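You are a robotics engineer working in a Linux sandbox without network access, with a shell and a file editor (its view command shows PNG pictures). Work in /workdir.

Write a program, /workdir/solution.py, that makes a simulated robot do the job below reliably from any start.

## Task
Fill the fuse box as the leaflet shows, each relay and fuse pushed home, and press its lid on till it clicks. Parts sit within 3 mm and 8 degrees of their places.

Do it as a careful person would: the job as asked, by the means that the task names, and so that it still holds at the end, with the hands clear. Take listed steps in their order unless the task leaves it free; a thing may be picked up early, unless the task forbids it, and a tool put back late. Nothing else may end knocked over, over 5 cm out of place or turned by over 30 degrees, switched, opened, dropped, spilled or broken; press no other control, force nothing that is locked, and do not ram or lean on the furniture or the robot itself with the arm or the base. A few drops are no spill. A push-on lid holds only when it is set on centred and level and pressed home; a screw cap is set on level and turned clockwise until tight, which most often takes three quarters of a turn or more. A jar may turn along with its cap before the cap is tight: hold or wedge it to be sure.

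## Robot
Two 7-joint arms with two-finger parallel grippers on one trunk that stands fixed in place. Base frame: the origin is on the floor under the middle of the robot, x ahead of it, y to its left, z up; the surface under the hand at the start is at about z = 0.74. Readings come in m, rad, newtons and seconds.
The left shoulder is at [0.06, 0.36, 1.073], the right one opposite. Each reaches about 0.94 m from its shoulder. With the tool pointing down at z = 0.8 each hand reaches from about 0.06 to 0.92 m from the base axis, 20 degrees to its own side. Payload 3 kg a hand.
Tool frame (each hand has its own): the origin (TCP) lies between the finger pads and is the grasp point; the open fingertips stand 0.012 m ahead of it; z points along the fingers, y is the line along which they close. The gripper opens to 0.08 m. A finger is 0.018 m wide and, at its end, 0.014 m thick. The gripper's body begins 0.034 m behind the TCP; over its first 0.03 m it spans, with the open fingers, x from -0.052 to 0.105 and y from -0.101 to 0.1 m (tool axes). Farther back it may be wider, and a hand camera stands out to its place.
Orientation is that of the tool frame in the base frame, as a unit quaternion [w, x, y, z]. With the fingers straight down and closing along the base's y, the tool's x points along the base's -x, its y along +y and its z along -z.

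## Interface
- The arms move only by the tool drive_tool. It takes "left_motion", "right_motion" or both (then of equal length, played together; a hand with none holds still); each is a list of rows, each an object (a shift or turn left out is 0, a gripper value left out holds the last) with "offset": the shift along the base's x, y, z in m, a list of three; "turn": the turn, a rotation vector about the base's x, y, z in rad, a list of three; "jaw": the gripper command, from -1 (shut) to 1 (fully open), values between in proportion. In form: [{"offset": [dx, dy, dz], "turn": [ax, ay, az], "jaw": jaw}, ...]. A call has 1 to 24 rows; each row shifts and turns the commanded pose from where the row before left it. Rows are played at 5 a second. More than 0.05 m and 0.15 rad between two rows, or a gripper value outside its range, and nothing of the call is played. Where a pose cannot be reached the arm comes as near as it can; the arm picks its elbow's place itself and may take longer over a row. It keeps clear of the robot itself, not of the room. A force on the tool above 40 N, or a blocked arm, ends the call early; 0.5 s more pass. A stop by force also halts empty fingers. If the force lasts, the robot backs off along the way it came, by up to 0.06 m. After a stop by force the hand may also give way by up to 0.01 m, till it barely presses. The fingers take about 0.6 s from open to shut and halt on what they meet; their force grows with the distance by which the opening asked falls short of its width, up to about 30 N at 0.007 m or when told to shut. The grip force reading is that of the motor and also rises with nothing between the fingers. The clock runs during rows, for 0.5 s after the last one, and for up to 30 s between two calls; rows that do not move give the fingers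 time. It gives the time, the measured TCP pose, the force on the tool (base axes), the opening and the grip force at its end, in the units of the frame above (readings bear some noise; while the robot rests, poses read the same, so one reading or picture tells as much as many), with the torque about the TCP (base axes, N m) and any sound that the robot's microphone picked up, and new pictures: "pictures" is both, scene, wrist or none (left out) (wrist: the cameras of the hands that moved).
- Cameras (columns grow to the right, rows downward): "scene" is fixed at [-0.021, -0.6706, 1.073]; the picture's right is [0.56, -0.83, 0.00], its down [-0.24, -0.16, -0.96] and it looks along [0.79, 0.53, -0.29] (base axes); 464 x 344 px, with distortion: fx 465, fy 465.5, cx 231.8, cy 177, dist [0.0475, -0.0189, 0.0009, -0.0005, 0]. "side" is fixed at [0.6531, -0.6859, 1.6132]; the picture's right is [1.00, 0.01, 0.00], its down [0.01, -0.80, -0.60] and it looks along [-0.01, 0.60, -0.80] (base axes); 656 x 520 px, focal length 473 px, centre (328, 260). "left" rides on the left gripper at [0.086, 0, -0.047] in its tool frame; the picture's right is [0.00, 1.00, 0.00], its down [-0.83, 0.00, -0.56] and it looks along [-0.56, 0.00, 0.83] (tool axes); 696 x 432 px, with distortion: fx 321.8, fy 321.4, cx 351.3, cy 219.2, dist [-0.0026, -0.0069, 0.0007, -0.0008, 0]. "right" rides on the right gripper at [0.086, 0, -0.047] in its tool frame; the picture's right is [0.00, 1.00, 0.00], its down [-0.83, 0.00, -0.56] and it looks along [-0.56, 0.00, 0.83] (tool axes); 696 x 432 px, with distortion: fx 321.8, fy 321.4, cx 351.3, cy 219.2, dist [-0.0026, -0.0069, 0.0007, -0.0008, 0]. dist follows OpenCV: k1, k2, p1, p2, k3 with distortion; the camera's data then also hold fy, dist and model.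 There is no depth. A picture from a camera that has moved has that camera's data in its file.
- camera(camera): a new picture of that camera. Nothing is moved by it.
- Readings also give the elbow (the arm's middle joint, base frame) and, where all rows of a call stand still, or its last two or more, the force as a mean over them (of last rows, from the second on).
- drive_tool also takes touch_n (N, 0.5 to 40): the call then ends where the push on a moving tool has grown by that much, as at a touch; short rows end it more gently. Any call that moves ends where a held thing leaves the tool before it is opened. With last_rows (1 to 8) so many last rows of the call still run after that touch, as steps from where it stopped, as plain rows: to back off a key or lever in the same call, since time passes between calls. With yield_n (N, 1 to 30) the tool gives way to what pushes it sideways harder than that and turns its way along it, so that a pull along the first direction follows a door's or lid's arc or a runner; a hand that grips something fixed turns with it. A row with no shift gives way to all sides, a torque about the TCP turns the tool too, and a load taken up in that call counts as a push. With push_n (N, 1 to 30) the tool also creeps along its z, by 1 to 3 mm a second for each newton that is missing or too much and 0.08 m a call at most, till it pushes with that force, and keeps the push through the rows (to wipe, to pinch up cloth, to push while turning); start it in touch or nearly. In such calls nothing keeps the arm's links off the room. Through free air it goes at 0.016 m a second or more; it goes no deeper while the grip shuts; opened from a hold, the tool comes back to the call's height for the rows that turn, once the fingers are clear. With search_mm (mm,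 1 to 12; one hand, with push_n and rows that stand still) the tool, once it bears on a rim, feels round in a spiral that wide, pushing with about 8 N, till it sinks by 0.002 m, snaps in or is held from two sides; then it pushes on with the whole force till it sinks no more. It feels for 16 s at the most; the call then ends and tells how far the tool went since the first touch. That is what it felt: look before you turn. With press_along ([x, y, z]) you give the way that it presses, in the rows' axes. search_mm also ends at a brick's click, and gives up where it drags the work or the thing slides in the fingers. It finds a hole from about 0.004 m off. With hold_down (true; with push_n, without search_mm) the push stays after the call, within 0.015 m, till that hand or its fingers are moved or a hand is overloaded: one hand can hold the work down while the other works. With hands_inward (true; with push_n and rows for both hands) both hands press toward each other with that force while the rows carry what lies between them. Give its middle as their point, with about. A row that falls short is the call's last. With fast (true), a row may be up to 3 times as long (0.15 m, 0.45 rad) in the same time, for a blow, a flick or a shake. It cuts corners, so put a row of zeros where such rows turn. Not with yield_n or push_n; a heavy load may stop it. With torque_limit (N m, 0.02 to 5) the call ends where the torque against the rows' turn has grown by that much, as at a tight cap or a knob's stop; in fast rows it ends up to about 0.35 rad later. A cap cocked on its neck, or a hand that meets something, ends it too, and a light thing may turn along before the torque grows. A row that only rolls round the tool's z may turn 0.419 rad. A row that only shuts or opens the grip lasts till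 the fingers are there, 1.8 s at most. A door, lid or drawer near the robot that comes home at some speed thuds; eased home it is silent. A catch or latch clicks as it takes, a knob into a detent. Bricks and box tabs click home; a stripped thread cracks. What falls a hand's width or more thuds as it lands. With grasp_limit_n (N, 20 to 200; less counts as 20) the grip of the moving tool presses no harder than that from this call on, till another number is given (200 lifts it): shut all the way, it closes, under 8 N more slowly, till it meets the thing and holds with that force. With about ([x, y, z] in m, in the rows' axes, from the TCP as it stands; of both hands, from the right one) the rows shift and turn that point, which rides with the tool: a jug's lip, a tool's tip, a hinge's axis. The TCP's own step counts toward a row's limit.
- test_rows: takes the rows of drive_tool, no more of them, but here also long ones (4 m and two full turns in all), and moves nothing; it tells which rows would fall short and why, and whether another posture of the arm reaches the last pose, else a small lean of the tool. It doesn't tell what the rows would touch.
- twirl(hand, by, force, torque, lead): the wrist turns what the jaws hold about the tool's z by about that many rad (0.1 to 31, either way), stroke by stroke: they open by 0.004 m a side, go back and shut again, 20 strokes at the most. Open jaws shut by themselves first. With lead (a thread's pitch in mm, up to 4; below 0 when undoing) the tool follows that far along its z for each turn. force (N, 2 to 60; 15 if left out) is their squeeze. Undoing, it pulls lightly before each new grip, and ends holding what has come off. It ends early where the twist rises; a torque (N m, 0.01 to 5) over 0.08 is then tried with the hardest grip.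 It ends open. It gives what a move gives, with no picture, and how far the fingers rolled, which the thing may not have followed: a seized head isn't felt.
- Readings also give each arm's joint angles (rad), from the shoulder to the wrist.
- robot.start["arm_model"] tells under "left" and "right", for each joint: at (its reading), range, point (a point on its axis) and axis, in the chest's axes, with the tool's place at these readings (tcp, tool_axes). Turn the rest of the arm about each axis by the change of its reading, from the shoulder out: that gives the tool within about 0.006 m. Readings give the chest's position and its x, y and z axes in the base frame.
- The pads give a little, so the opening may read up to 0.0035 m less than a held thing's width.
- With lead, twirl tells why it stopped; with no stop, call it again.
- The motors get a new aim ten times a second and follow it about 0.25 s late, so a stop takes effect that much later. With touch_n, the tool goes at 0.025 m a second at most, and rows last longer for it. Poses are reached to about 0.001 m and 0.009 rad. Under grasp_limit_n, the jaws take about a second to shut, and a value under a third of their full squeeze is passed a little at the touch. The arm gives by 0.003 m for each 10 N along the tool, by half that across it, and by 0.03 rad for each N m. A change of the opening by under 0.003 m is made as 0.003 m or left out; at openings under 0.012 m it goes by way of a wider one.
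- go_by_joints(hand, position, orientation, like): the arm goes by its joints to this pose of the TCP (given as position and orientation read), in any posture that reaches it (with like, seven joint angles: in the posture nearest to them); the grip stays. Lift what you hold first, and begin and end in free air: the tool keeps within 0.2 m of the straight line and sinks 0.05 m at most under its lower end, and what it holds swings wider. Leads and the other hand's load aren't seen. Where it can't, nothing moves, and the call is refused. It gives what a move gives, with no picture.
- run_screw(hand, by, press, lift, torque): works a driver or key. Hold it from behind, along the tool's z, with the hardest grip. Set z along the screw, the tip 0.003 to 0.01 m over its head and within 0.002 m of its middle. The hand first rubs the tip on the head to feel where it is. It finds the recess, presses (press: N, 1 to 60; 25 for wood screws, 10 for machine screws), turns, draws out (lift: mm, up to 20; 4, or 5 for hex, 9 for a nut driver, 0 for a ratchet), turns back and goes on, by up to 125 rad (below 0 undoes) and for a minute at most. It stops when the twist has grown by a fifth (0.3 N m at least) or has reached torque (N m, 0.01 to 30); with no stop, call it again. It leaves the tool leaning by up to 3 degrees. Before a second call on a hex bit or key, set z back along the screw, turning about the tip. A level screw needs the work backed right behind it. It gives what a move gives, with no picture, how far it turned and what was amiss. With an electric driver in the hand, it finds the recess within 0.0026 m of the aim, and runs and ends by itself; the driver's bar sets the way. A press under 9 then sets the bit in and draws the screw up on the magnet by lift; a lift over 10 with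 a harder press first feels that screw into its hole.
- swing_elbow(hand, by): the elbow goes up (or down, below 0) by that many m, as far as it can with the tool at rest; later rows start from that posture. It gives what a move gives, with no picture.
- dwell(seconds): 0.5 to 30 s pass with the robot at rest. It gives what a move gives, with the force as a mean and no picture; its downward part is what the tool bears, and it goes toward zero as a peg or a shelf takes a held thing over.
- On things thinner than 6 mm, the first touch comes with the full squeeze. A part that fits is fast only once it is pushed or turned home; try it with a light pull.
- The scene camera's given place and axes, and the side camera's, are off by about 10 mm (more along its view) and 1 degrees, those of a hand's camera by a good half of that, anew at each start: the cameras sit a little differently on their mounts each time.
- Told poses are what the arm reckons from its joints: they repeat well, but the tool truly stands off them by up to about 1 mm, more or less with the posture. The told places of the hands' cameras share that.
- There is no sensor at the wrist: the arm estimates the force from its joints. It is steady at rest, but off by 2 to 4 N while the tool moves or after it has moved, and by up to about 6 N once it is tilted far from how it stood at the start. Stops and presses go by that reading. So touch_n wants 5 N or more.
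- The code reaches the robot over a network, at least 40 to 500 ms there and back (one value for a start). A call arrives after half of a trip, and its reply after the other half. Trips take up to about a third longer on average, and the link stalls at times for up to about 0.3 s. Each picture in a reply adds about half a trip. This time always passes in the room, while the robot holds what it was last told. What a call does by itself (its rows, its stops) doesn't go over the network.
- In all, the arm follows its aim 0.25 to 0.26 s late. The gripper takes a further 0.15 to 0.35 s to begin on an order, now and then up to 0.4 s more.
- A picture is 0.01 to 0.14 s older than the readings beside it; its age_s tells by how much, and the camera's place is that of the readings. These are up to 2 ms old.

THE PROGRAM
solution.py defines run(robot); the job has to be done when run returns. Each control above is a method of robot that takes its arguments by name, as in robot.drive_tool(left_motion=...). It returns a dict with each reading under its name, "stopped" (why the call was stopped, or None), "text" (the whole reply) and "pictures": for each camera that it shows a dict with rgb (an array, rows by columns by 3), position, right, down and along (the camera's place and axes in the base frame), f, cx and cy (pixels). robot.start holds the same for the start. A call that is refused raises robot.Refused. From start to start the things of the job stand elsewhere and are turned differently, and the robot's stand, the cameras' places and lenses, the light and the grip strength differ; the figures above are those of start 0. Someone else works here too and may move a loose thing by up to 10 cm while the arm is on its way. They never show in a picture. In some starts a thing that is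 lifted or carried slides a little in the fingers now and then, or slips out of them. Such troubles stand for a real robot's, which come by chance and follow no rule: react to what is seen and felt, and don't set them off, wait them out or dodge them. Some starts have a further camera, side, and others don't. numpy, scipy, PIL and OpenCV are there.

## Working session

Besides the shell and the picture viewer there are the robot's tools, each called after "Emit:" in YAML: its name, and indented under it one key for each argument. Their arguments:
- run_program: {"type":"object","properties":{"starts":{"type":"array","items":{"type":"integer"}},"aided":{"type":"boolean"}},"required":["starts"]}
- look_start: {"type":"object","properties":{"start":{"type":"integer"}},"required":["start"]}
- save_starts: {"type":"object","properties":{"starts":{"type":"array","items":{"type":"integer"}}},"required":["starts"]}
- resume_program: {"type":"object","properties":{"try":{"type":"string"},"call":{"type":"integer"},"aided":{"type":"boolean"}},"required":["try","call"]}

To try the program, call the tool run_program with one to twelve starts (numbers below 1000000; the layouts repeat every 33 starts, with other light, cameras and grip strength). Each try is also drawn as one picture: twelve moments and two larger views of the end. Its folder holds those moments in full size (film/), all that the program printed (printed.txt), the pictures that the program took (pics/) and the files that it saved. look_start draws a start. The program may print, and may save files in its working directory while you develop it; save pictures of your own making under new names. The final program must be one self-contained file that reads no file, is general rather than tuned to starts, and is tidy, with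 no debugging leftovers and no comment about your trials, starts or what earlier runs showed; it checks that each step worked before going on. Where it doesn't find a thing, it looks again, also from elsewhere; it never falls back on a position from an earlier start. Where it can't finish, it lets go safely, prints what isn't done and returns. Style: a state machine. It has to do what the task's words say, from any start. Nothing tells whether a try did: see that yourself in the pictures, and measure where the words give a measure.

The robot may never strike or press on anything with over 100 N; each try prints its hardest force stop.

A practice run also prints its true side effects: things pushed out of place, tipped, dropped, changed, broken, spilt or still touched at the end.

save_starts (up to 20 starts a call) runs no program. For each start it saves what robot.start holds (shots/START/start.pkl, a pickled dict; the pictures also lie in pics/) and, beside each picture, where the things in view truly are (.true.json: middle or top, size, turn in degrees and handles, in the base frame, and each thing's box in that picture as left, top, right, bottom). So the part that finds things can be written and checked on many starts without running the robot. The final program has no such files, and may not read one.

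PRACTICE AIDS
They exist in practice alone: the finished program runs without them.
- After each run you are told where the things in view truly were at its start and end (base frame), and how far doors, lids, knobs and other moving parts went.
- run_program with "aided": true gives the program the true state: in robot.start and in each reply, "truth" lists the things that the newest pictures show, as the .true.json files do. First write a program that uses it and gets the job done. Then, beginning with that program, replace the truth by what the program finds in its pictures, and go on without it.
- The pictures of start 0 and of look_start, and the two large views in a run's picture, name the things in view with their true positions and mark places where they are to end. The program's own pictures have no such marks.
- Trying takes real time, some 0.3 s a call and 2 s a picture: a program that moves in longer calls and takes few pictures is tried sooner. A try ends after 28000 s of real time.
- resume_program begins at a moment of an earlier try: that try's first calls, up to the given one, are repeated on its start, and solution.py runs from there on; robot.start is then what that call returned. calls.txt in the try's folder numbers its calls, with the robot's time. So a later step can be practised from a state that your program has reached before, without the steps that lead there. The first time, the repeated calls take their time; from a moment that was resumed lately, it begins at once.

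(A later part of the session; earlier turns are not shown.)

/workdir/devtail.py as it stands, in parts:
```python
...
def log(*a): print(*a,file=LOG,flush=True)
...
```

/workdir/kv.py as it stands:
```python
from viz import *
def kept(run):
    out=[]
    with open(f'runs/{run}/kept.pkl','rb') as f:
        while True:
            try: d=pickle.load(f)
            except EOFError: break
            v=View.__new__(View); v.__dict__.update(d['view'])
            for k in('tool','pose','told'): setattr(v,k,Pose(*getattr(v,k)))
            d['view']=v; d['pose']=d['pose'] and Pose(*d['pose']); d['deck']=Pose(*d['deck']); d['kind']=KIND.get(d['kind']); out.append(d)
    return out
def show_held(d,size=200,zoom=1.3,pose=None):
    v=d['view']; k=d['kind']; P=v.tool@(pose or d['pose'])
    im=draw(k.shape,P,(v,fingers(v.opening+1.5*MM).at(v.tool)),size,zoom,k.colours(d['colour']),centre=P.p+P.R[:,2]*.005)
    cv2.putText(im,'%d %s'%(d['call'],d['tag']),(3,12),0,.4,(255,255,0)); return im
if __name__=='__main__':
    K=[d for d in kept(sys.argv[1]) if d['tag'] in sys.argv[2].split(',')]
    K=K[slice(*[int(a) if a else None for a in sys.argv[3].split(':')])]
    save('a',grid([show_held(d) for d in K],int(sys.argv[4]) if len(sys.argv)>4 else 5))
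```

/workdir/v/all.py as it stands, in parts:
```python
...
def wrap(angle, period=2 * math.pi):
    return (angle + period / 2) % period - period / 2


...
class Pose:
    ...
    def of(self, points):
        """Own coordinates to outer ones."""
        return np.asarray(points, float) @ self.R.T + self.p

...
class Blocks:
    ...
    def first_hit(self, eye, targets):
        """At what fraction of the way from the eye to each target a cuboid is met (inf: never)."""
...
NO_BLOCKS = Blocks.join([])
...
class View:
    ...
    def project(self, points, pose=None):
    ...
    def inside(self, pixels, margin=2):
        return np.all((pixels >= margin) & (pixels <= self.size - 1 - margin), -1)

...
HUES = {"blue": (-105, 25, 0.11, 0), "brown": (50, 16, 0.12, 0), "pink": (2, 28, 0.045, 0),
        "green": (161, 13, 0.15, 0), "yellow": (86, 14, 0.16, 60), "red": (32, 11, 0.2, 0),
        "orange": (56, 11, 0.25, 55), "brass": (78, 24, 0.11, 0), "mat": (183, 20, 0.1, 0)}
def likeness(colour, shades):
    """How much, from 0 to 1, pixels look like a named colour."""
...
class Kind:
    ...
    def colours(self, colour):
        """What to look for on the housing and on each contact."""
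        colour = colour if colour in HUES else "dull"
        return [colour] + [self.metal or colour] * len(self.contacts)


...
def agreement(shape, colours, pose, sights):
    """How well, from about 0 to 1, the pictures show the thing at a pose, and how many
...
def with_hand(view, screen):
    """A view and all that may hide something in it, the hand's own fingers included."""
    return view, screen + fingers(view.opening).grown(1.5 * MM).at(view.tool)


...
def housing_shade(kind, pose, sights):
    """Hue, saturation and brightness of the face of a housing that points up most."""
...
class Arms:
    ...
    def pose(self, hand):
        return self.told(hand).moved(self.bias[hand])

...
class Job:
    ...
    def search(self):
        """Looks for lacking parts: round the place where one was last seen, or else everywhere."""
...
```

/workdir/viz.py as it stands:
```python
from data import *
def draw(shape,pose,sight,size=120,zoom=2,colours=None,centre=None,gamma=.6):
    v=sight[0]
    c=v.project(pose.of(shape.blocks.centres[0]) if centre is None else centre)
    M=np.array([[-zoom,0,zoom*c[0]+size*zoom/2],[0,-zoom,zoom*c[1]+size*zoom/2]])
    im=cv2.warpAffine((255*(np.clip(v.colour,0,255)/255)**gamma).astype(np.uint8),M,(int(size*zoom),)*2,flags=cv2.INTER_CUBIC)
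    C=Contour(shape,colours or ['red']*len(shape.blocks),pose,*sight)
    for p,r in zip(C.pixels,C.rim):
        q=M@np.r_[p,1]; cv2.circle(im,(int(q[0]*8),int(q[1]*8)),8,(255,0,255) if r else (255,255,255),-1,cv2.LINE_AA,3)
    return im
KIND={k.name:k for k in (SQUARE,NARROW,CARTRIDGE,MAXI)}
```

View /workdir/v/a.png

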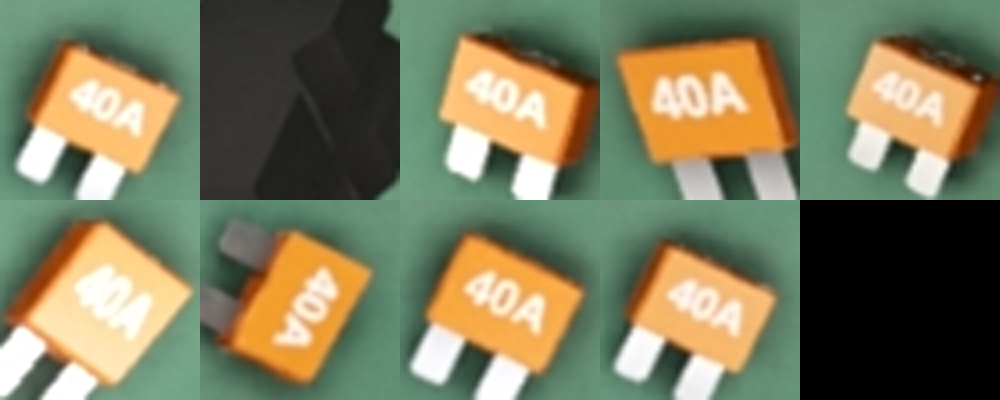

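```bash
cd /workdir && export OMP_NUM_THREADS=1 OPENBLAS_NUM_THREADS=1; cat > t24.py <<'E'
from kv import *
import glob
from multiprocessing import Pool
def one(run):
    out=[]
    try: K=kept(run)
    except Exception as e: return out
    for d in K:
        if d['tag'] in('near','search') and d['pose'] is not None and d['kind']:
            v=d['view']; k=d['kind']; P=d['pose']; s=with_hand(v,NO_BLOCKS)
            m=P.of(k.middle); px=v.project(m)
            if not v.inside(px,25) or np.isfinite(s[1].first_hit(v.pose.p,m[None]))[0] or d['tag']=='search' and sum(e['call']==d['call'] and e['tag']=='search' for e in K)>3: continue
            h=housing_shade(k,P,[s]); out.append((run,d['call'],d['tag'],k.name,d['colour'],*map(float,h),agreement(k.shape,k.colours(d['colour']),P,[s])[0]))
    return out
runs=[p.split('/')[1] for p in sorted(glob.glob('runs/01[5-9]_start*/kept.pkl'))]
R=sum(Pool(2).map(one,runs,1),[]); pickle.dump(R,open('shades.pkl','wb'))
for key in sorted({(r[3],r[4]) for r in R}):
    A=np.array([r[5:] for r in R if (r[3],r[4])==key]); c=key[1]
    if c in HUES: A[:,0]=HUES[c][0]+wrap(A[:,0]-HUES[c][0],360)
    q=(0.5,3,50,97,99.5); L=likeness(c if c in HUES else 'dull',A[:,:3].T)
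    print(key[0][:3],c,len(A),HUES.get(c),'h',np.percentile(A[:,0],q).round(),'s',np.percentile(A[:,1],q).round(2),'l',np.percentile(A[:,2],q).round(),'like',np.percentile(L,(1,5,20)).round(2),'ag',np.percentile(A[:,3],(1,5,50)).round(2))
E
time python t24.py
```

```text
car green 240 (161, 13, 0.15, 0) h [158. 160. 165. 168. 168.] s [0.14 0.19 0.29 0.39 0.41] l [ 69.  88. 116. 148. 171.] like [0.52 0.95 1.  ] ag [0.65 0.69 0.8 ]
car pink 267 (2, 28, 0.045, 0) h [-25. -16.  -0.   7.   9.] s [0.04 0.06 0.13 0.21 0.23] l [163. 175. 209. 239. 264.] like [0.5 1.  1. ] ag [0.68 0.8  0.93]
car yellow 151 (86, 14, 0.16, 60) h [79. 80. 83. 89. 91.] s [0.2  0.23 0.32 0.4  0.41] l [135. 149. 186. 208. 219.] like [0.98 1.   1.  ] ag [0.64 0.74 0.91]
max blue 126 (-105, 25, 0.11, 0) h [-134. -107. -103. -100.  -99.] s [0.13 0.19 0.41 0.58 0.6 ] l [100. 103. 128. 174. 196.] like [0.69 1.   1.  ] ag [0.56 0.7  0.93]
max green 263 (161, 13, 0.15, 0) h [150. 158. 165. 169. 171.] s [0.1  0.12 0.27 0.4  0.42] l [ 62.  85. 118. 179. 195.] like [0.   0.27 0.95] ag [0.59 0.67 0.85]
max orange 100 (56, 11, 0.25, 55) h [51. 53. 56. 63. 63.] s [0.18 0.21 0.36 0.51 0.54] l [124. 127. 153. 190. 198.] like [0.06 0.45 0.82] ag [0.69 0.73 0.9 ]
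max red 103 (32, 11, 0.2, 0) h [29. 29. 31. 33. 34.] s [0.18 0.3  0.47 0.69 0.74] l [ 81.  90. 118. 147. 179.] like [0.43 1.   1.  ] ag [0.74 0.81 0.97]
max yellow 128 (86, 14, 0.16, 60) h [ 78.  79.  83.  93. 102.] s [0.2  0.21 0.32 0.41 0.43] l [148. 153. 187. 214. 233.] like [0.61 0.98 1.  ] ag [0.61 0.7  0.94]
nar blue 219 (-105, 25, 0.11, 0) h [-109. -108. -104. -102. -100.] s [0.33 0.34 0.42 0.53 0.54] l [ 84.  91. 118. 141. 149.] like [1. 1. 1.] ag [0.65 0.69 0.84]
nar brown 144 (50, 16, 0.12, 0) h [ 46.  47.  49.  53. 181.] s [0.12 0.2  0.25 0.34 0.36] l [ 52.  56.  85.  99. 105.] like [0.43 1.   1.  ] ag [0.3  0.67 0.82]
squ black 229 None h [-175. -145.  -81.   76.  153.] s [0.   0.   0.02 0.04 0.12] l [ 14.  21.  45.  68. 113.] like [0. 1. 1.] ag [0.1  0.61 0.73]
squ grey 252 None h [-135. -119.  -99.  -65.  -52.] s [0.01 0.01 0.02 0.03 0.04] l [118. 125. 166. 182. 194.] like [0.61 1.   1.  ] ag [0.63 0.67 0.79]
real	0m9.584s
user	0m11.582s
sys	0m5.708s
```

```bash
cd /workdir && cat t4.py; cat data.py | head -40; grep -n "FOUND 413" -B16 -A30 runs/017_start21/log.txt | grep -v "^.*#[0-9]* [lr] 1[0-9] " | cut -c1-160
```

```text
from viz import *
import time
def setup(i):
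    deck,V=scene(i); V=[v for v in V if v.tag!='start']
    bench=deck@Pose(-EZ*DECK_HEIGHT)
    return deck,V,bench,(BOX+HOLDERS+CORNERS).at(bench)
def one(i):
    deck,V,bench,screen=setup(i); t0=time.time()
    a,b,c,d=pickle.load(open('big.pkl','rb'))[i]; screen+=LEAFLET.at(Pose(a,b))+LID.blocks.at(Pose(c,d)).grown(6*MM)+BINS.at(bench)
    P=find_parts(V,bench,screen,(-.34,.44),(-.6,.6),SOCKETS,[]); msg=[]; E=[]
    for t in truth(i):
        k=KIND[t['name']]; c=np.array(t['centre'])
        ctr=lambda p:p.pose.of(EZ*(p.kind.size[2]-p.kind.contact_mm*MM)/2)
        p=min(P,key=lambda p:np.linalg.norm(ctr(p)-c)); e=np.linalg.norm(ctr(p)-c)/MM
        tilt=math.acos(p.pose.R[2,2])/DEG; yaw=wrap(math.atan2(p.pose.R[1,2],p.pose.R[0,2])/DEG-t['yaw'],90 if k is not CARTRIDGE else 180)
        E.append(e)
        if e>3.5 or p.kind is not k or abs(tilt-t['tilt'])>7 or (abs(yaw)>7 and k is not CARTRIDGE and t['tilt']==90): msg.append('%s e%.0f %s/%s t%.0f/%d y%.0f s%.2f'%(k.name[:3],e,p.kind.name[:3],p.colour,tilt,t['tilt'],yaw,p.score))
    rest=[]
    if msg or len(P)<18 or min(p.score for p in P)<.66: print(i,len(P),'min %.2f next %.2f med %.1f %.0fs'%(min(p.score for p in P),max(rest+[0]),np.median(E),time.time()-t0),'; '.join(msg),flush=True)
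    return [(p.kind.name,p.colour,p.pose.p,p.pose.R,p.score) for p in P]
if __name__=='__main__':
  from multiprocessing import Pool
  cv2.setNumThreads(1)
  I=[int(a) for a in sys.argv[1:]] or range(33)
  R=dict(zip(I,Pool(2).map(one,I,1)))
  if len(R)==33: pickle.dump(R,open('parts.pkl','wb'))
from cal_all import *
CAL=pickle.load(open('/workdir/cal.pkl','rb'))
def scene(i):
    c={h:[Pose(*x) for x in CAL[i][h]] for h in HANDS}
    mid=(c['left'][2].p+c['right'][2].p)/2
    deck=flat_pose(*mid,(c['left'][2].yaw+c['right'][2].yaw)/2)
    V=views(RUN[i])
    for v in V:
        tm,m,d=c[v.hand]; v.tool=(v.told@tm.inv()).moved(mid-d.p); v.pose=v.tool@m
    return deck,V
TOP=np.array([[0,-1,0],[-1,0,0],[0,0,-1.]])
def rectv(v,F,ur,vr,res,g=.01,gamma=.7):
    a,b=np.meshgrid(np.arange(*ur,res),np.arange(*vr,res))
    px=v.project(F.of(np.stack([a,b,0*a],-1)))
    im=sample(v.rgb,px)*v.inside(px)[...,None]; im=(255*(im/255.)**gamma).astype(np.uint8)
    if g:
      for k in np.arange(np.ceil(ur[0]/g),ur[1]/g):
        c=min(int(round((k*g-ur[0])/res)),im.shape[1]-1); im[::6,c]=(255,0,0); cv2.putText(im,str(int(round(k*g*1e3))),(c+1,12),0,.35,(255,255,0))
      for k in np.arange(np.ceil(vr[0]/g),vr[1]/g):
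        c=min(int(round((k*g-vr[0])/res)),im.shape[0]-1); im[c,::6]=(255,0,0); cv2.putText(im,str(int(round(k*g*1e3))),(1,c-1),0,.35,(255,255,0))
    return im
def tri(pairs):
    A=np.zeros((3,3));b=np.zeros(3)
    for v,p in pairs:
        r=unit(v.rays(vec(*p))); M=np.eye(3)-np.outer(r,r); A+=M; b+=M@v.pose.p
    return np.linalg.solve(A,b)
def unup(p): return (695-p[0],431-p[1])
505-      #401 l 1 t723 [525.8 4.2 927.4] F [0.200 1.8 -0.100] w22.4 q [2.5, -0.7, -1.9, 2.3, 0.4, 0.2, -1.6]  
506-      #402 r 3 t724 [524.8 -168.9 930.2] F [-1.200 -1.8 -0.700] w34.3 q [-1.2, 0.6, 1.4, 2.5, 0.3, 0.4, -1.7]  
507-== INSERT 724.1 blue narrow relay (socket at 0, 37 mm)
509-unwind right [-0.675, -0.222, 0.094, 2.578, -0.202, 0.92, -0.927] [10.5 -2.5 -8.2] stopped (left hand): the held thing left the tool; the commanded pose is 
510-WOUND 403
512-INT INSERT 404 the hand is empty
513-== RECOVER 735.0 blue narrow relay (socket at 0, 37 mm)
514-      #405 l 1 t737 [370.4 599.7 980.3] F [0.300 0.500 -0.300] w14.9 q [-0.1, -0.4, -0.6, 2.7, -0.3, 0.8, -0.8]  
515-      #406 r 1 t737 [382.4 -602.4 1000.7] F [0.400 0.500 -1.8] w34.3 q [-0.7, -0.3, 0.1, 2.5, -0.2, 1.0, -0.9]  
516-== SEARCH 737.4 blue narrow relay (socket at 0, 37 mm)
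517-      #407 r 2 t738 [370.0 -600.1 980.2] F [1.300 -0.700 0.300] w34.3 q [-0.7, -0.3, -0.0, 2.7, 0.0, 0.8, -1.0]  
518-      #408 l 4 t740 [372.2 599.0 955.4] F [1.200 0.700 -1.8] w79.9 q [-0.1, -0.2, -0.5, 2.6, -0.3, 1.0, -0.4]  
521:FOUND 413 False []
522-== CHOOSE 746.6 blue narrow relay (socket at 0, 37 mm)
523-== SEARCH 746.6 blue narrow relay (socket at 0, 37 mm)
524-      #414 l 9 t750 [368.0 600.7 979.0] F [0.300 0.500 -1.000] w79.9 q [-0.0, -0.4, -0.6, 2.7, -0.3, 0.8, -0.8]  
527-      #419 l 6 t758 [630.9 -34.1 989.6] F [0.800 0.100 -0.700] w79.9 q [0.6, 0.7, 0.1, 1.2, -0.4, 1.5, -0.8]  
529-      #423 l 8 t764 [789.3 207.0 991.1] F [0.800 -0.400 -0.200] w79.9 q [0.3, 0.7, -0.1, 1.2, 0.1, 1.2, 0.2]  
530-      #425 l 7 t766 [804.3 292.8 991.4] F [-0.300 0.500 -1.5] w79.9 q [0.1, 0.7, -0.1, 1.2, 0.0, 1.2, -0.7]  
532-      #429 l 6 t772 [454.1 100.1 983.9] F [1.200 0.700 -0.800] w79.9 q [0.5, 0.2, -0.0, 2.1, 0.2, 1.4, 0.4]  
534-      #432 r 1 t777 [369.4 -600.1 980.3] F [0.300 -0.700 -0.300] w79.9 q [-0.7, -0.3, -0.0, 2.7, 0.0, 0.8, -1.0]  
535-      #433 r 6 t779 [551.1 -429.7 1043.5] F [0.400 -1.300 0.500] w79.9 q [-0.5, -0.1, 0.3, 2.3, 0.0, 1.0, -0.2]  
537-      #437 r 6 t784 [664.8 -142.5 991.5] F [3.3 -0.200 -0.900] w79.9 q [0.0, 0.5, 0.5, 1.6, -0.6, 1.4, -0.8]  
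539-      #441 r 8 t790 [810.7 -399.6 993.2] F [0.100 0.300 0.100] w79.9 q [-0.2, 0.8, 0.3, 1.2, -0.2, 1.2, 0.0]  
540-      #443 r 7 t792 [797.3 -481.2 993.0] F [0.800 0.800 -1.200] w79.9 q [-0.4, 0.8, 0.4, 1.2, -0.3, 1.2, -0.8]  
542-      #447 r 6 t797 [455.9 -301.0 986.7] F [1.100 0.400 -0.800] w79.9 q [-0.3, -0.0, 0.4, 2.3, 0.1, 1.4, 0.1]  
543-FOUND 448 True [('blue', 'nar', 0.83, [538, 282, 748], [0.0, 1.0, 0.0])]
544-== CHOOSE 796.9 blue narrow relay (socket at 0, 37 mm)
545-== APPROACH 796.9 blue narrow relay (socket at 0, 37 mm)
546-      #449 r 7 t802 [369.3 -600.5 980.6] F [0.100 0.700 -0.200] w79.9 q [-0.6, -0.3, -0.1, 2.7, -0.0, 0.8, -1.0]  
548-seen 0.79 [0.589 -0.063 0.0] [0.0 0.0 -0.076] [0.539 0.282 0.748]
549-== PICK 805.6 blue narrow relay (socket at 0, 37 mm)
550-grasp left True 0.0 0.023 0.035 [0.0 -0.0 0.0]
551-      #452 l 1 t808 [528.1 274.0 797.8] F [1.300 0.400 -0.700] w35.6 q [0.4, 0.4, -0.2, 2.5, 0.2, 0.3, 0.8]  
```

```bash
cd /workdir && cat > lg3.py <<'E'
import glob,re,sys,numpy as np
rows=[]
for f in sorted(glob.glob('runs/0%s_start*/log.txt'%sys.argv[1])):
    L=open(f).read().split('\n'); deck=None
    for i,l in enumerate(L):
        if l.startswith('deck'): deck=np.array(re.findall(r'-?\d+\.\d+',l)[:3],float)*1e3
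        if l.startswith('INT') and re.search('slip|held thing|empty',l):
            ev=[k for k in range(max(i-6,0),i) if 'held thing left' in L[k] and '#' in L[k]] or [k for k in range(i-6,i) if '#' in L[k]][-1:]
            p=np.array(re.findall(r'\[(.*?)\]',L[ev[0]])[0].split(),float)
            nx=next((m for m in L[i:i+90] if m.startswith('FOUND') and '[(' in m),None)
            if nx and 'LID' not in l:
                q=np.array(re.findall(r'\[(-?\d+), (-?\d+), (-?\d+)\]',nx)[0],float)
                rows.append((q[0]-deck[0]+350,f[5:16],l.split()[1],re.findall(r"'(\w+)'\, (?:np|\d)",nx)[0],p.round(),(q-p)[:2].round(),np.linalg.norm((q-p)[:2]).round(),p[2]-740,q[2]))
for r in sorted(rows,key=lambda r:r[0])[:14]: print(*r)
A=np.array([(r[6],r[7]) for r in rows]); print(len(rows))
for lo,hi in((0,60),(60,100),(100,140),(140,300)):
    m=(A[:,1]>=lo)&(A[:,1]<hi); print(lo,hi,m.sum(),np.sort(A[m,0]).astype(int))
from collections import Counter; print(Counter(r[2] for r in rows),'on things',[(r[1],r[8]) for r in rows if r[8]>764])
E
python lg3.py '1[5-7]'
```

```text
26.0 016_start4/ HAND_OVER squ [456. 115. 839.] [-146.   56.] 156.0 99.20000000000005 753.0
63.0 015_start28 HAND_OVER car [440. -53. 836.] [-92. -34.] 98.0 96.5 746.0
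70.0 015_start0/ HAND_OVER squ [440. 218. 827.] [-85.  -2.] 85.0 87.20000000000005 754.0
74.0 017_start29 HAND_OVER car [ 410. -106.  836.] [-102.  -88.] 134.0 96.5 750.0
113.0 016_start4/ INSERT car [466. -28. 852.] [-68.  33.] 76.0 112.29999999999995 746.0
118.0 015_start28 HAND_OVER car [440. -64. 837.] [-37. -91.] 99.0 96.89999999999998 746.0
122.0 016_start4/ PUT_DOWN car [ 439. -240.  820.] [-32. -86.] 91.0 80.39999999999998 746.0
147.0 017_start29 HAND_OVER squ [395.   5. 850.] [-13. 104.] 105.0 109.70000000000005 753.0
149.0 016_start18 INSERT max [523.  14. 892.] [-39. -94.] 102.0 152.20000000000005 745.0
152.0 017_start23 PUT_DOWN nar [390.  89. 821.] [-3. 13.] 13.0 81.10000000000002 748.0
153.0 017_start21 HAND_OVER nar [493.   1. 849.] [-5. 30.] 31.0 109.0 748.0
157.0 016_start8/ PUT_DOWN nar [441. 301. 812.] [ 1. -2.] 2.0 71.70000000000005 748.0
159.0 017_start20 INSERT squ [429. -18. 877.] [-35.  38.] 52.0 137.10000000000002 753.0
162.0 016_start13 INSERT car [415.  30. 850.] [-18.  -0.] 18.0 110.29999999999995 747.0
62
0 60 0 []
60 100 34 [  2   3   3   4   4   8  11  12  13  14  21  23  25  35  37  40  44  46
  47  53  56  60  67  70  70  84  84  85  91  98  99 134 156 208]
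100 140 20 [  3  18  24  29  31  32  35  44  52  61  76  76  87 101 105 107 116 136
 194 269]
140 300 8 [ 41  54  56 102 115 172 358 547]
Counter({'HAND_OVER': 20, 'PICK': 16, 'INSERT': 16, 'PUT_DOWN': 10}) on things [('015_start4/', np.float64(798.0))]
```

```bash
cd /workdir && grep -E "^lid" runs/017_start10/log.txt | cut -c1-120; grep -n "INT DRAG" -B8 -A12 runs/017_start21/log.txt | cut -c1-190; grep -n "DRAG car" -B7 -A8 runs/017_start24/log.txt | cut -c1-230
```

```text
lid (array([0.957, -0.313, 0.740]), -66.96834738332258)
lid (array([0.910, -0.383, 0.740]), -66.10944788469308)
lid near 0.6073071166028637 [4.4 1.093 0.016] 0.049322026406072264
lid (array([0.910, -0.383, 0.740]), -66.1492552290517)
lid near 0.6108393444963764 [3.9 0.774 -0.007] 0.2773571693206858
lid (array([0.910, -0.383, 0.740]), -66.14611868491514)
lid near 0.611129800136818 [3.8 0.836 -0.016] 0.16156421288343423
lid (array([0.910, -0.383, 0.740]), -66.16629181656585)
lid near 0.6043701110096733 [4.2 1.133 0.074] 0.06106247145466074
1346-== FIND_LID 1837.5 orange maxi fuse (socket at -44, -90 mm)
1347-      #1050 r 13 t1841 [745.9 -383.3 1007.0] F [1.000 -1.9 -0.200] w79.9 q [-0.1, 0.7, 0.1, 1.2, -0.1, 1.5, 0.0]  
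1348-      #1052 r 10 t1844 [792.0 -402.4 1007.3] F [0.500 -0.800 -0.400] w79.9 q [-0.2, 0.7, 0.3, 1.2, -0.3, 1.3, -1.1]  
1349-      #1054 r 16 t1848 [800.1 -360.5 1003.1] F [0.500 -1.400 0.700] w79.9 q [-0.0, 0.7, 0.0, 1.1, 0.0, 1.3, 0.8]  
1350-lid (array([0.958, -0.390, 0.740]), 17.813605027097374)
1351-== DRAG 1847.8 orange maxi fuse (socket at -44, -90 mm)
1352-      #1056 r 24 t1851 [829.4 -360.3 951.5] F [0.900 -0.400 -0.500] w0.0 q [-0.0, 1.2, 0.1, 0.5, -0.1, 1.6, -0.4]  
1353-      #1057 r 6 t1853 [849.2 -359.6 919.5] F [-0.700 -1.300 0.700] w0.0 q [0.0, 1.1, 0.1, 0.8, -0.2, 1.3, -1.1]  
1354:INT DRAG 1057 short
1355-== RECOVER 1852.8 orange maxi fuse (socket at -44, -90 mm)
1356-      #1058 r 2 t1854 [809.5 -359.7 948.1] F [1.000 0.0 -2.1] w0.0 q [-0.0, 0.8, 0.1, 1.2, -0.2, 1.2, -1.0]  
1357-== CHOOSE 1853.8 orange maxi fuse (socket at -44, -90 mm)
1358-== FIND_LID 1853.8 orange maxi fuse (socket at -44, -90 mm)
1359-      #1059 r 10 t1856 [745.5 -383.3 1008.5] F [0.700 -1.200 -0.400] w79.9 q [0.0, 0.7, -0.1, 1.2, 0.0, 1.5, -0.0]  
1360-      #1061 r 10 t1859 [791.4 -402.7 1007.6] F [1.400 -0.500 -0.900] w79.9 q [-0.1, 0.7, 0.1, 1.2, -0.2, 1.3, -1.2]  
1361-      #1063 r 16 t1863 [799.0 -361.1 1003.8] F [1.300 -2.4 -1.000] w79.9 q [0.1, 0.7, -0.1, 1.1, 0.2, 1.3, 0.7]  
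1362-lid (array([0.958, -0.390, 0.740]), 17.896419624477016)
1363-== DRAG 1863.3 orange maxi fuse (socket at -44, -90 mm)
1364-      #1065 r 24 t1869 [565.4 -349.8 1004.5] F [2.1 -2.1 -0.600] w0.0 q [0.2, -0.0, -0.1, 2.3, -0.4, 1.0, -1.1]  
1365-      #1066 r 21 t1874 [908.1 -394.7 846.0] F [0.900 -0.500 0.0] w0.0 q [0.1, 1.1, -0.1, 1.0, -0.2, 0.6, -2.4]  
1366-      #1067 r 1 t1875 [906.8 -394.7 824.8] F [2.1 -0.200 -0.800] w0.0 q [0.1, 1.1, -0.1, 1.0, -0.2, 0.6, -2.4]  
37-== DRAG 116.7 black square relay (socket at 44, 81 mm)
38-      #49 r 1 t120 [648.8 -253.0 812.9] F [2.0 -0.700 -0.600] w0.0 q [0.2, 0.5, -0.0, 2.0, 0.0, 0.6, 0.2]  
39-      #50 r 1 t122 [648.2 -251.6 794.0] F [0.600 0.300 0.800] w0.0 q [0.2, 0.6, -0.0, 2.0, 0.0, 0.5, 0.2]  
40-      #51 r 1 t123 [649.4 -251.1 794.3] F [-2.0 0.100 -0.400] w0.0 q [0.2, 0.6, -0.0, 2.0, 0.0, 0.5, 0.2]  
41-      #52 r 12 t126 [649.4 -251.2 767.0] F [0.0 1.5 2.8] w0.0 q [0.2, 0.7, -0.0, 2.0, 0.0, 0.5, 0.2] stopped in row 11 (right hand): the force on the tool changed by as much as was asked; the commanded pose now lies on the row'
42-descend [-0.229 -0.479 0.631] stopped in row 11 (right hand): the force on the tool changed by as much as was asked; the commanded pose now lies on the row's line, as far along as the tool got
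43-      #53 r 24 t129 [661.8 -251.1 767.0] F [0.300 1.300 0.400] w3.0 q [0.2, 0.7, -0.0, 1.9, 0.0, 0.5, 0.2] stopped in row 11 (right hand): the force on the tool passed its limit at 40 N (the readings are from after the stop); t
44:DRAG car True [95.0 0.0] [11.0 0.0] 20
45-      #54 r 2 t131 [661.6 -250.6 827.0] F [0.700 0.800 -0.200] w0.0 q [0.2, 0.5, -0.0, 2.0, 0.0, 0.6, 0.2]  
46-== SEARCH 130.7 black square relay (socket at 44, 81 mm)
47-      #55 r 3 t133 [663.7 -251.4 954.7] F [1.6 1.200 -3.4] w80.2 q [0.2, 0.5, -0.0, 1.7, 0.1, 1.2, 0.1]  
48-      #57 r 10 t136 [656.1 -265.6 955.0] F [0.700 1.9 0.500] w80.2 q [0.1, 0.3, 0.1, 1.9, -0.2, 1.0, -0.9]  
49-      #59 r 16 t142 [638.0 -227.7 952.9] F [1.6 1.8 0.700] w80.2 q [0.3, 0.3, -0.1, 2.0, 0.1, 0.9, 0.9]  
50-FOUND 60 False [('yellow', 'car', 0.96, [661, -251, 749], [1.0, -0.1, -0.1])]
51-== CHOOSE 141.5 black square relay (socket at 44, 81 mm)
52-== APPROACH 141.5 black square relay (socket at 44, 81 mm)
--
58-      #65 r 1 t152 [662.4 -254.6 793.8] F [0.300 0.900 0.0] w0.0 q [0.1, 0.7, 0.0, 1.8, 0.0, 0.8, 0.2]  
59-      #66 r 1 t153 [662.6 -252.6 793.1] F [0.700 -0.500 0.400] w0.0 q [0.1, 0.7, 0.0, 1.8, 0.0, 0.8, 0.2]  
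60-      #67 r 1 t155 [662.7 -254.1 793.1] F [-0.200 -0.500 0.0] w0.0 q [0.1, 0.7, 0.0, 1.8, 0.0, 0.8, 0.2]  
61-      #68 r 12 t158 [663.0 -253.9 765.5] F [1.200 1.6 0.200] w0.0 q [0.1, 0.7, 0.0, 1.8, 0.0, 0.8, 0.2] stopped in row 12 (right hand): the force on the tool changed by as much as was asked; the commanded pose now lies on the r
62-descend [0.272 -0.345 -0.944] stopped in row 12 (right hand): the force on the tool changed by as much as was asked; the commanded pose now lies on the row's line, as far along as the tool got
63-      #69 r 24 t164 [719.4 -254.1 753.6] F [-3.1 0.800 1.6] w0.0 q [0.1, 0.9, 0.0, 1.5, 0.0, 0.9, 0.1]  
64-      #70 r 16 t166 [723.5 -254.0 753.4] F [-2.4 -0.300 1.5] w0.0 q [0.1, 0.9, 0.0, 1.5, 0.0, 0.9, 0.2] stopped in row 3 (right hand): the force on the tool passed its limit at 40 N (the readings are from after the stop); the c
65:DRAG car True [95.0 0.0] [54.0 -0.0] 21
66-      #71 r 2 t167 [723.4 -253.5 813.2] F [0.200 1.300 -2.0] w0.0 q [0.1, 0.8, 0.0, 1.5, 0.0, 1.0, 0.2]  
67-== SEARCH 167.3 black square relay (socket at 44, 81 mm)
68-      #72 r 4 t169 [724.6 -252.5 955.5] F [1.200 1.400 -0.700] w80.2 q [0.1, 0.7, 0.0, 1.4, 0.0, 1.4, 0.1]  
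69-      #74 r 10 t173 [717.0 -267.5 955.2] F [2.0 -0.600 0.400] w80.2 q [0.0, 0.5, 0.2, 1.6, -0.3, 1.1, -0.9]  
70-      #76 r 16 t178 [699.4 -229.4 952.5] F [0.300 0.200 -0.900] w80.2 q [0.2, 0.5, -0.1, 1.7, 0.1, 1.0, 0.9]  
71-FOUND 77 False [('yellow', 'car', 0.96, [677, -253, 749], [1.0, 0.1, -0.0])]
72-== CHOOSE 177.8 black square relay (socket at 44, 81 mm)
73-== APPROACH 177.8 black square relay (socket at 44, 81 mm)
```

```bash
cd /workdir && ls && wc -l src/*.py && cat build.sh && cat devexp.py devtail.py ed.py
```

```text
allbox.py
big.pkl
boxfit.py
build.sh
bundle.py
bundle2.py
cal.pkl
cal_all.py
col0.py
data.py
dev_survey.py
devexp.py
devtail.py
dv.py
ed.py
env0.py
flakes.py
he.py
kv.py
lg.py
lg2.py
lg3.py
log.txt
mounts.pkl
parts.pkl
parts0.py
pics
pnp.pkl
pnp2.pkl
ref.npy
rows.npy
runs
shades.pkl
shots
show.py
solution.py
src
start0
t1.py
t10.py
t11.py
t12.py
t13.py
t14.py
t15.py
t16.py
t17.py
t18.py
t19.py
t2.py
t20.py
t21.py
t22.py
t23.py
t24.py
t3.py
t4.py
t5.py
t6.py
t7.py
t8.py
t9.py
tr.py
util.py
v
viz.py
xlib.py
xlib2.py
   257 src/a_core.py
   187 src/b_model.py
   124 src/c_box.py
   197 src/d_fit.py
   231 src/e_find.py
   206 src/f_arms.py
   337 src/g_plan.py
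   596 src/h_job.py
  2135 total
#!/bin/bash
cd /workdir
if [ "$1" = final ]; then cat src/[a-z]_*.py | grep -v '#dev$' > solution.py
else cat src/[a-z]_*.py > solution.py; python - <<'P'
t=open('devtail.py').read().replace("exec(open('/workdir/devexp.py').read())",open('devexp.py').read())
open('solution.py','a').write(t)
P
fi
python -c "import ast;ast.parse(open('solution.py').read())" && wc -l solution.py
def checkpoint(job,state):
    if job.given_up or job.tries['recover']>10: raise RuntimeError('dev abort')


import sys, pickle, os, time, traceback, copy
LOG=open('log.txt','w')
np.set_printoptions(suppress=True,linewidth=250,precision=3,formatter={'float':lambda x:('%.1f'%x if abs(x)>=1.5 or x==0 else '%.3f'%x)})
def log(*a): print(*a,file=LOG,flush=True)
def say(*a): log(*a); SAID.append(' '.join(map(str,a)))
SAID=[]; KEPT=[]; NCALL=[0]; LAST={}
def vd(v): return dict(hand=v.hand,opening=v.opening,rgb=v.rgb,focal=v.focal,centre=v.centre,dist=v.dist,size=v.size,tool=(v.tool.p,v.tool.R),pose=(v.pose.p,v.pose.R),told=(v.told.p,v.told.R))
def keep(tag,job,pose=None,view=None):
    v=view or LAST['view']
    with open('kept.pkl','ab') as f: pickle.dump(dict(tag=tag,view=vd(v),kind=job.part and job.part.kind.name,colour=job.part and job.part.colour,pose=pose and (pose.p,pose.R),socket=SOCKETS.index(job.socket) if job.socket else None,deck=(job.scene.deck.p,job.scene.deck.R),call=NCALL[0]),f)
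def checkpoint(job,state): pass
def dev_offset(job): return np.zeros(3)
_look=Arms.look
def look(self,hand):
    NCALL[0]+=1; LAST['view']=_look(self,hand); return LAST['view']
Arms.look=look
_play=Arms.play
def play(self,motions,**o):
    NCALL[0]+=1; r=_play(self,motions,**o); R=self.reading
    for h in motions:
        log('      #%d'%NCALL[0],h[0],len(motions[h]),'t%.0f'%R['clock'],self.pose(h).p*1e3,'F',self.force(h),'w%.1f'%(self.opening(h)*1e3),'q',np.round(R[h+'_joint angles'],1).tolist(),R['stopped'] or '',R.get('heard',''))
    return r
Arms.play=play
exec(open('/workdir/devexp.py').read())
def run(robot):
    t=time.time(); job=Job(robot)
    try: job.run()
    except Exception: say(traceback.format_exc())
    print('seated',len(job.scene.seated),'snaps',job.arms.clicks,'clock',job.arms.reading['clock'],'real %.0f'%(time.time()-t),'; '.join(SAID))
def sub(f,*pairs):
    s=open(f).read()
    for a,b in pairs:
        assert s.count(a)==1,(f,a,s.count(a)); s=s.replace(a,b)
    open(f,'w').write(s)
def swap(f,start,end,new):
    s=open(f).read(); assert s.count(start)==1,(start,s.count(start)); i=s.index(start); j=s.index(end,i+len(start)) if end else len(s)
    open(f,'w').write(s[:i]+new+s[j:])
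```

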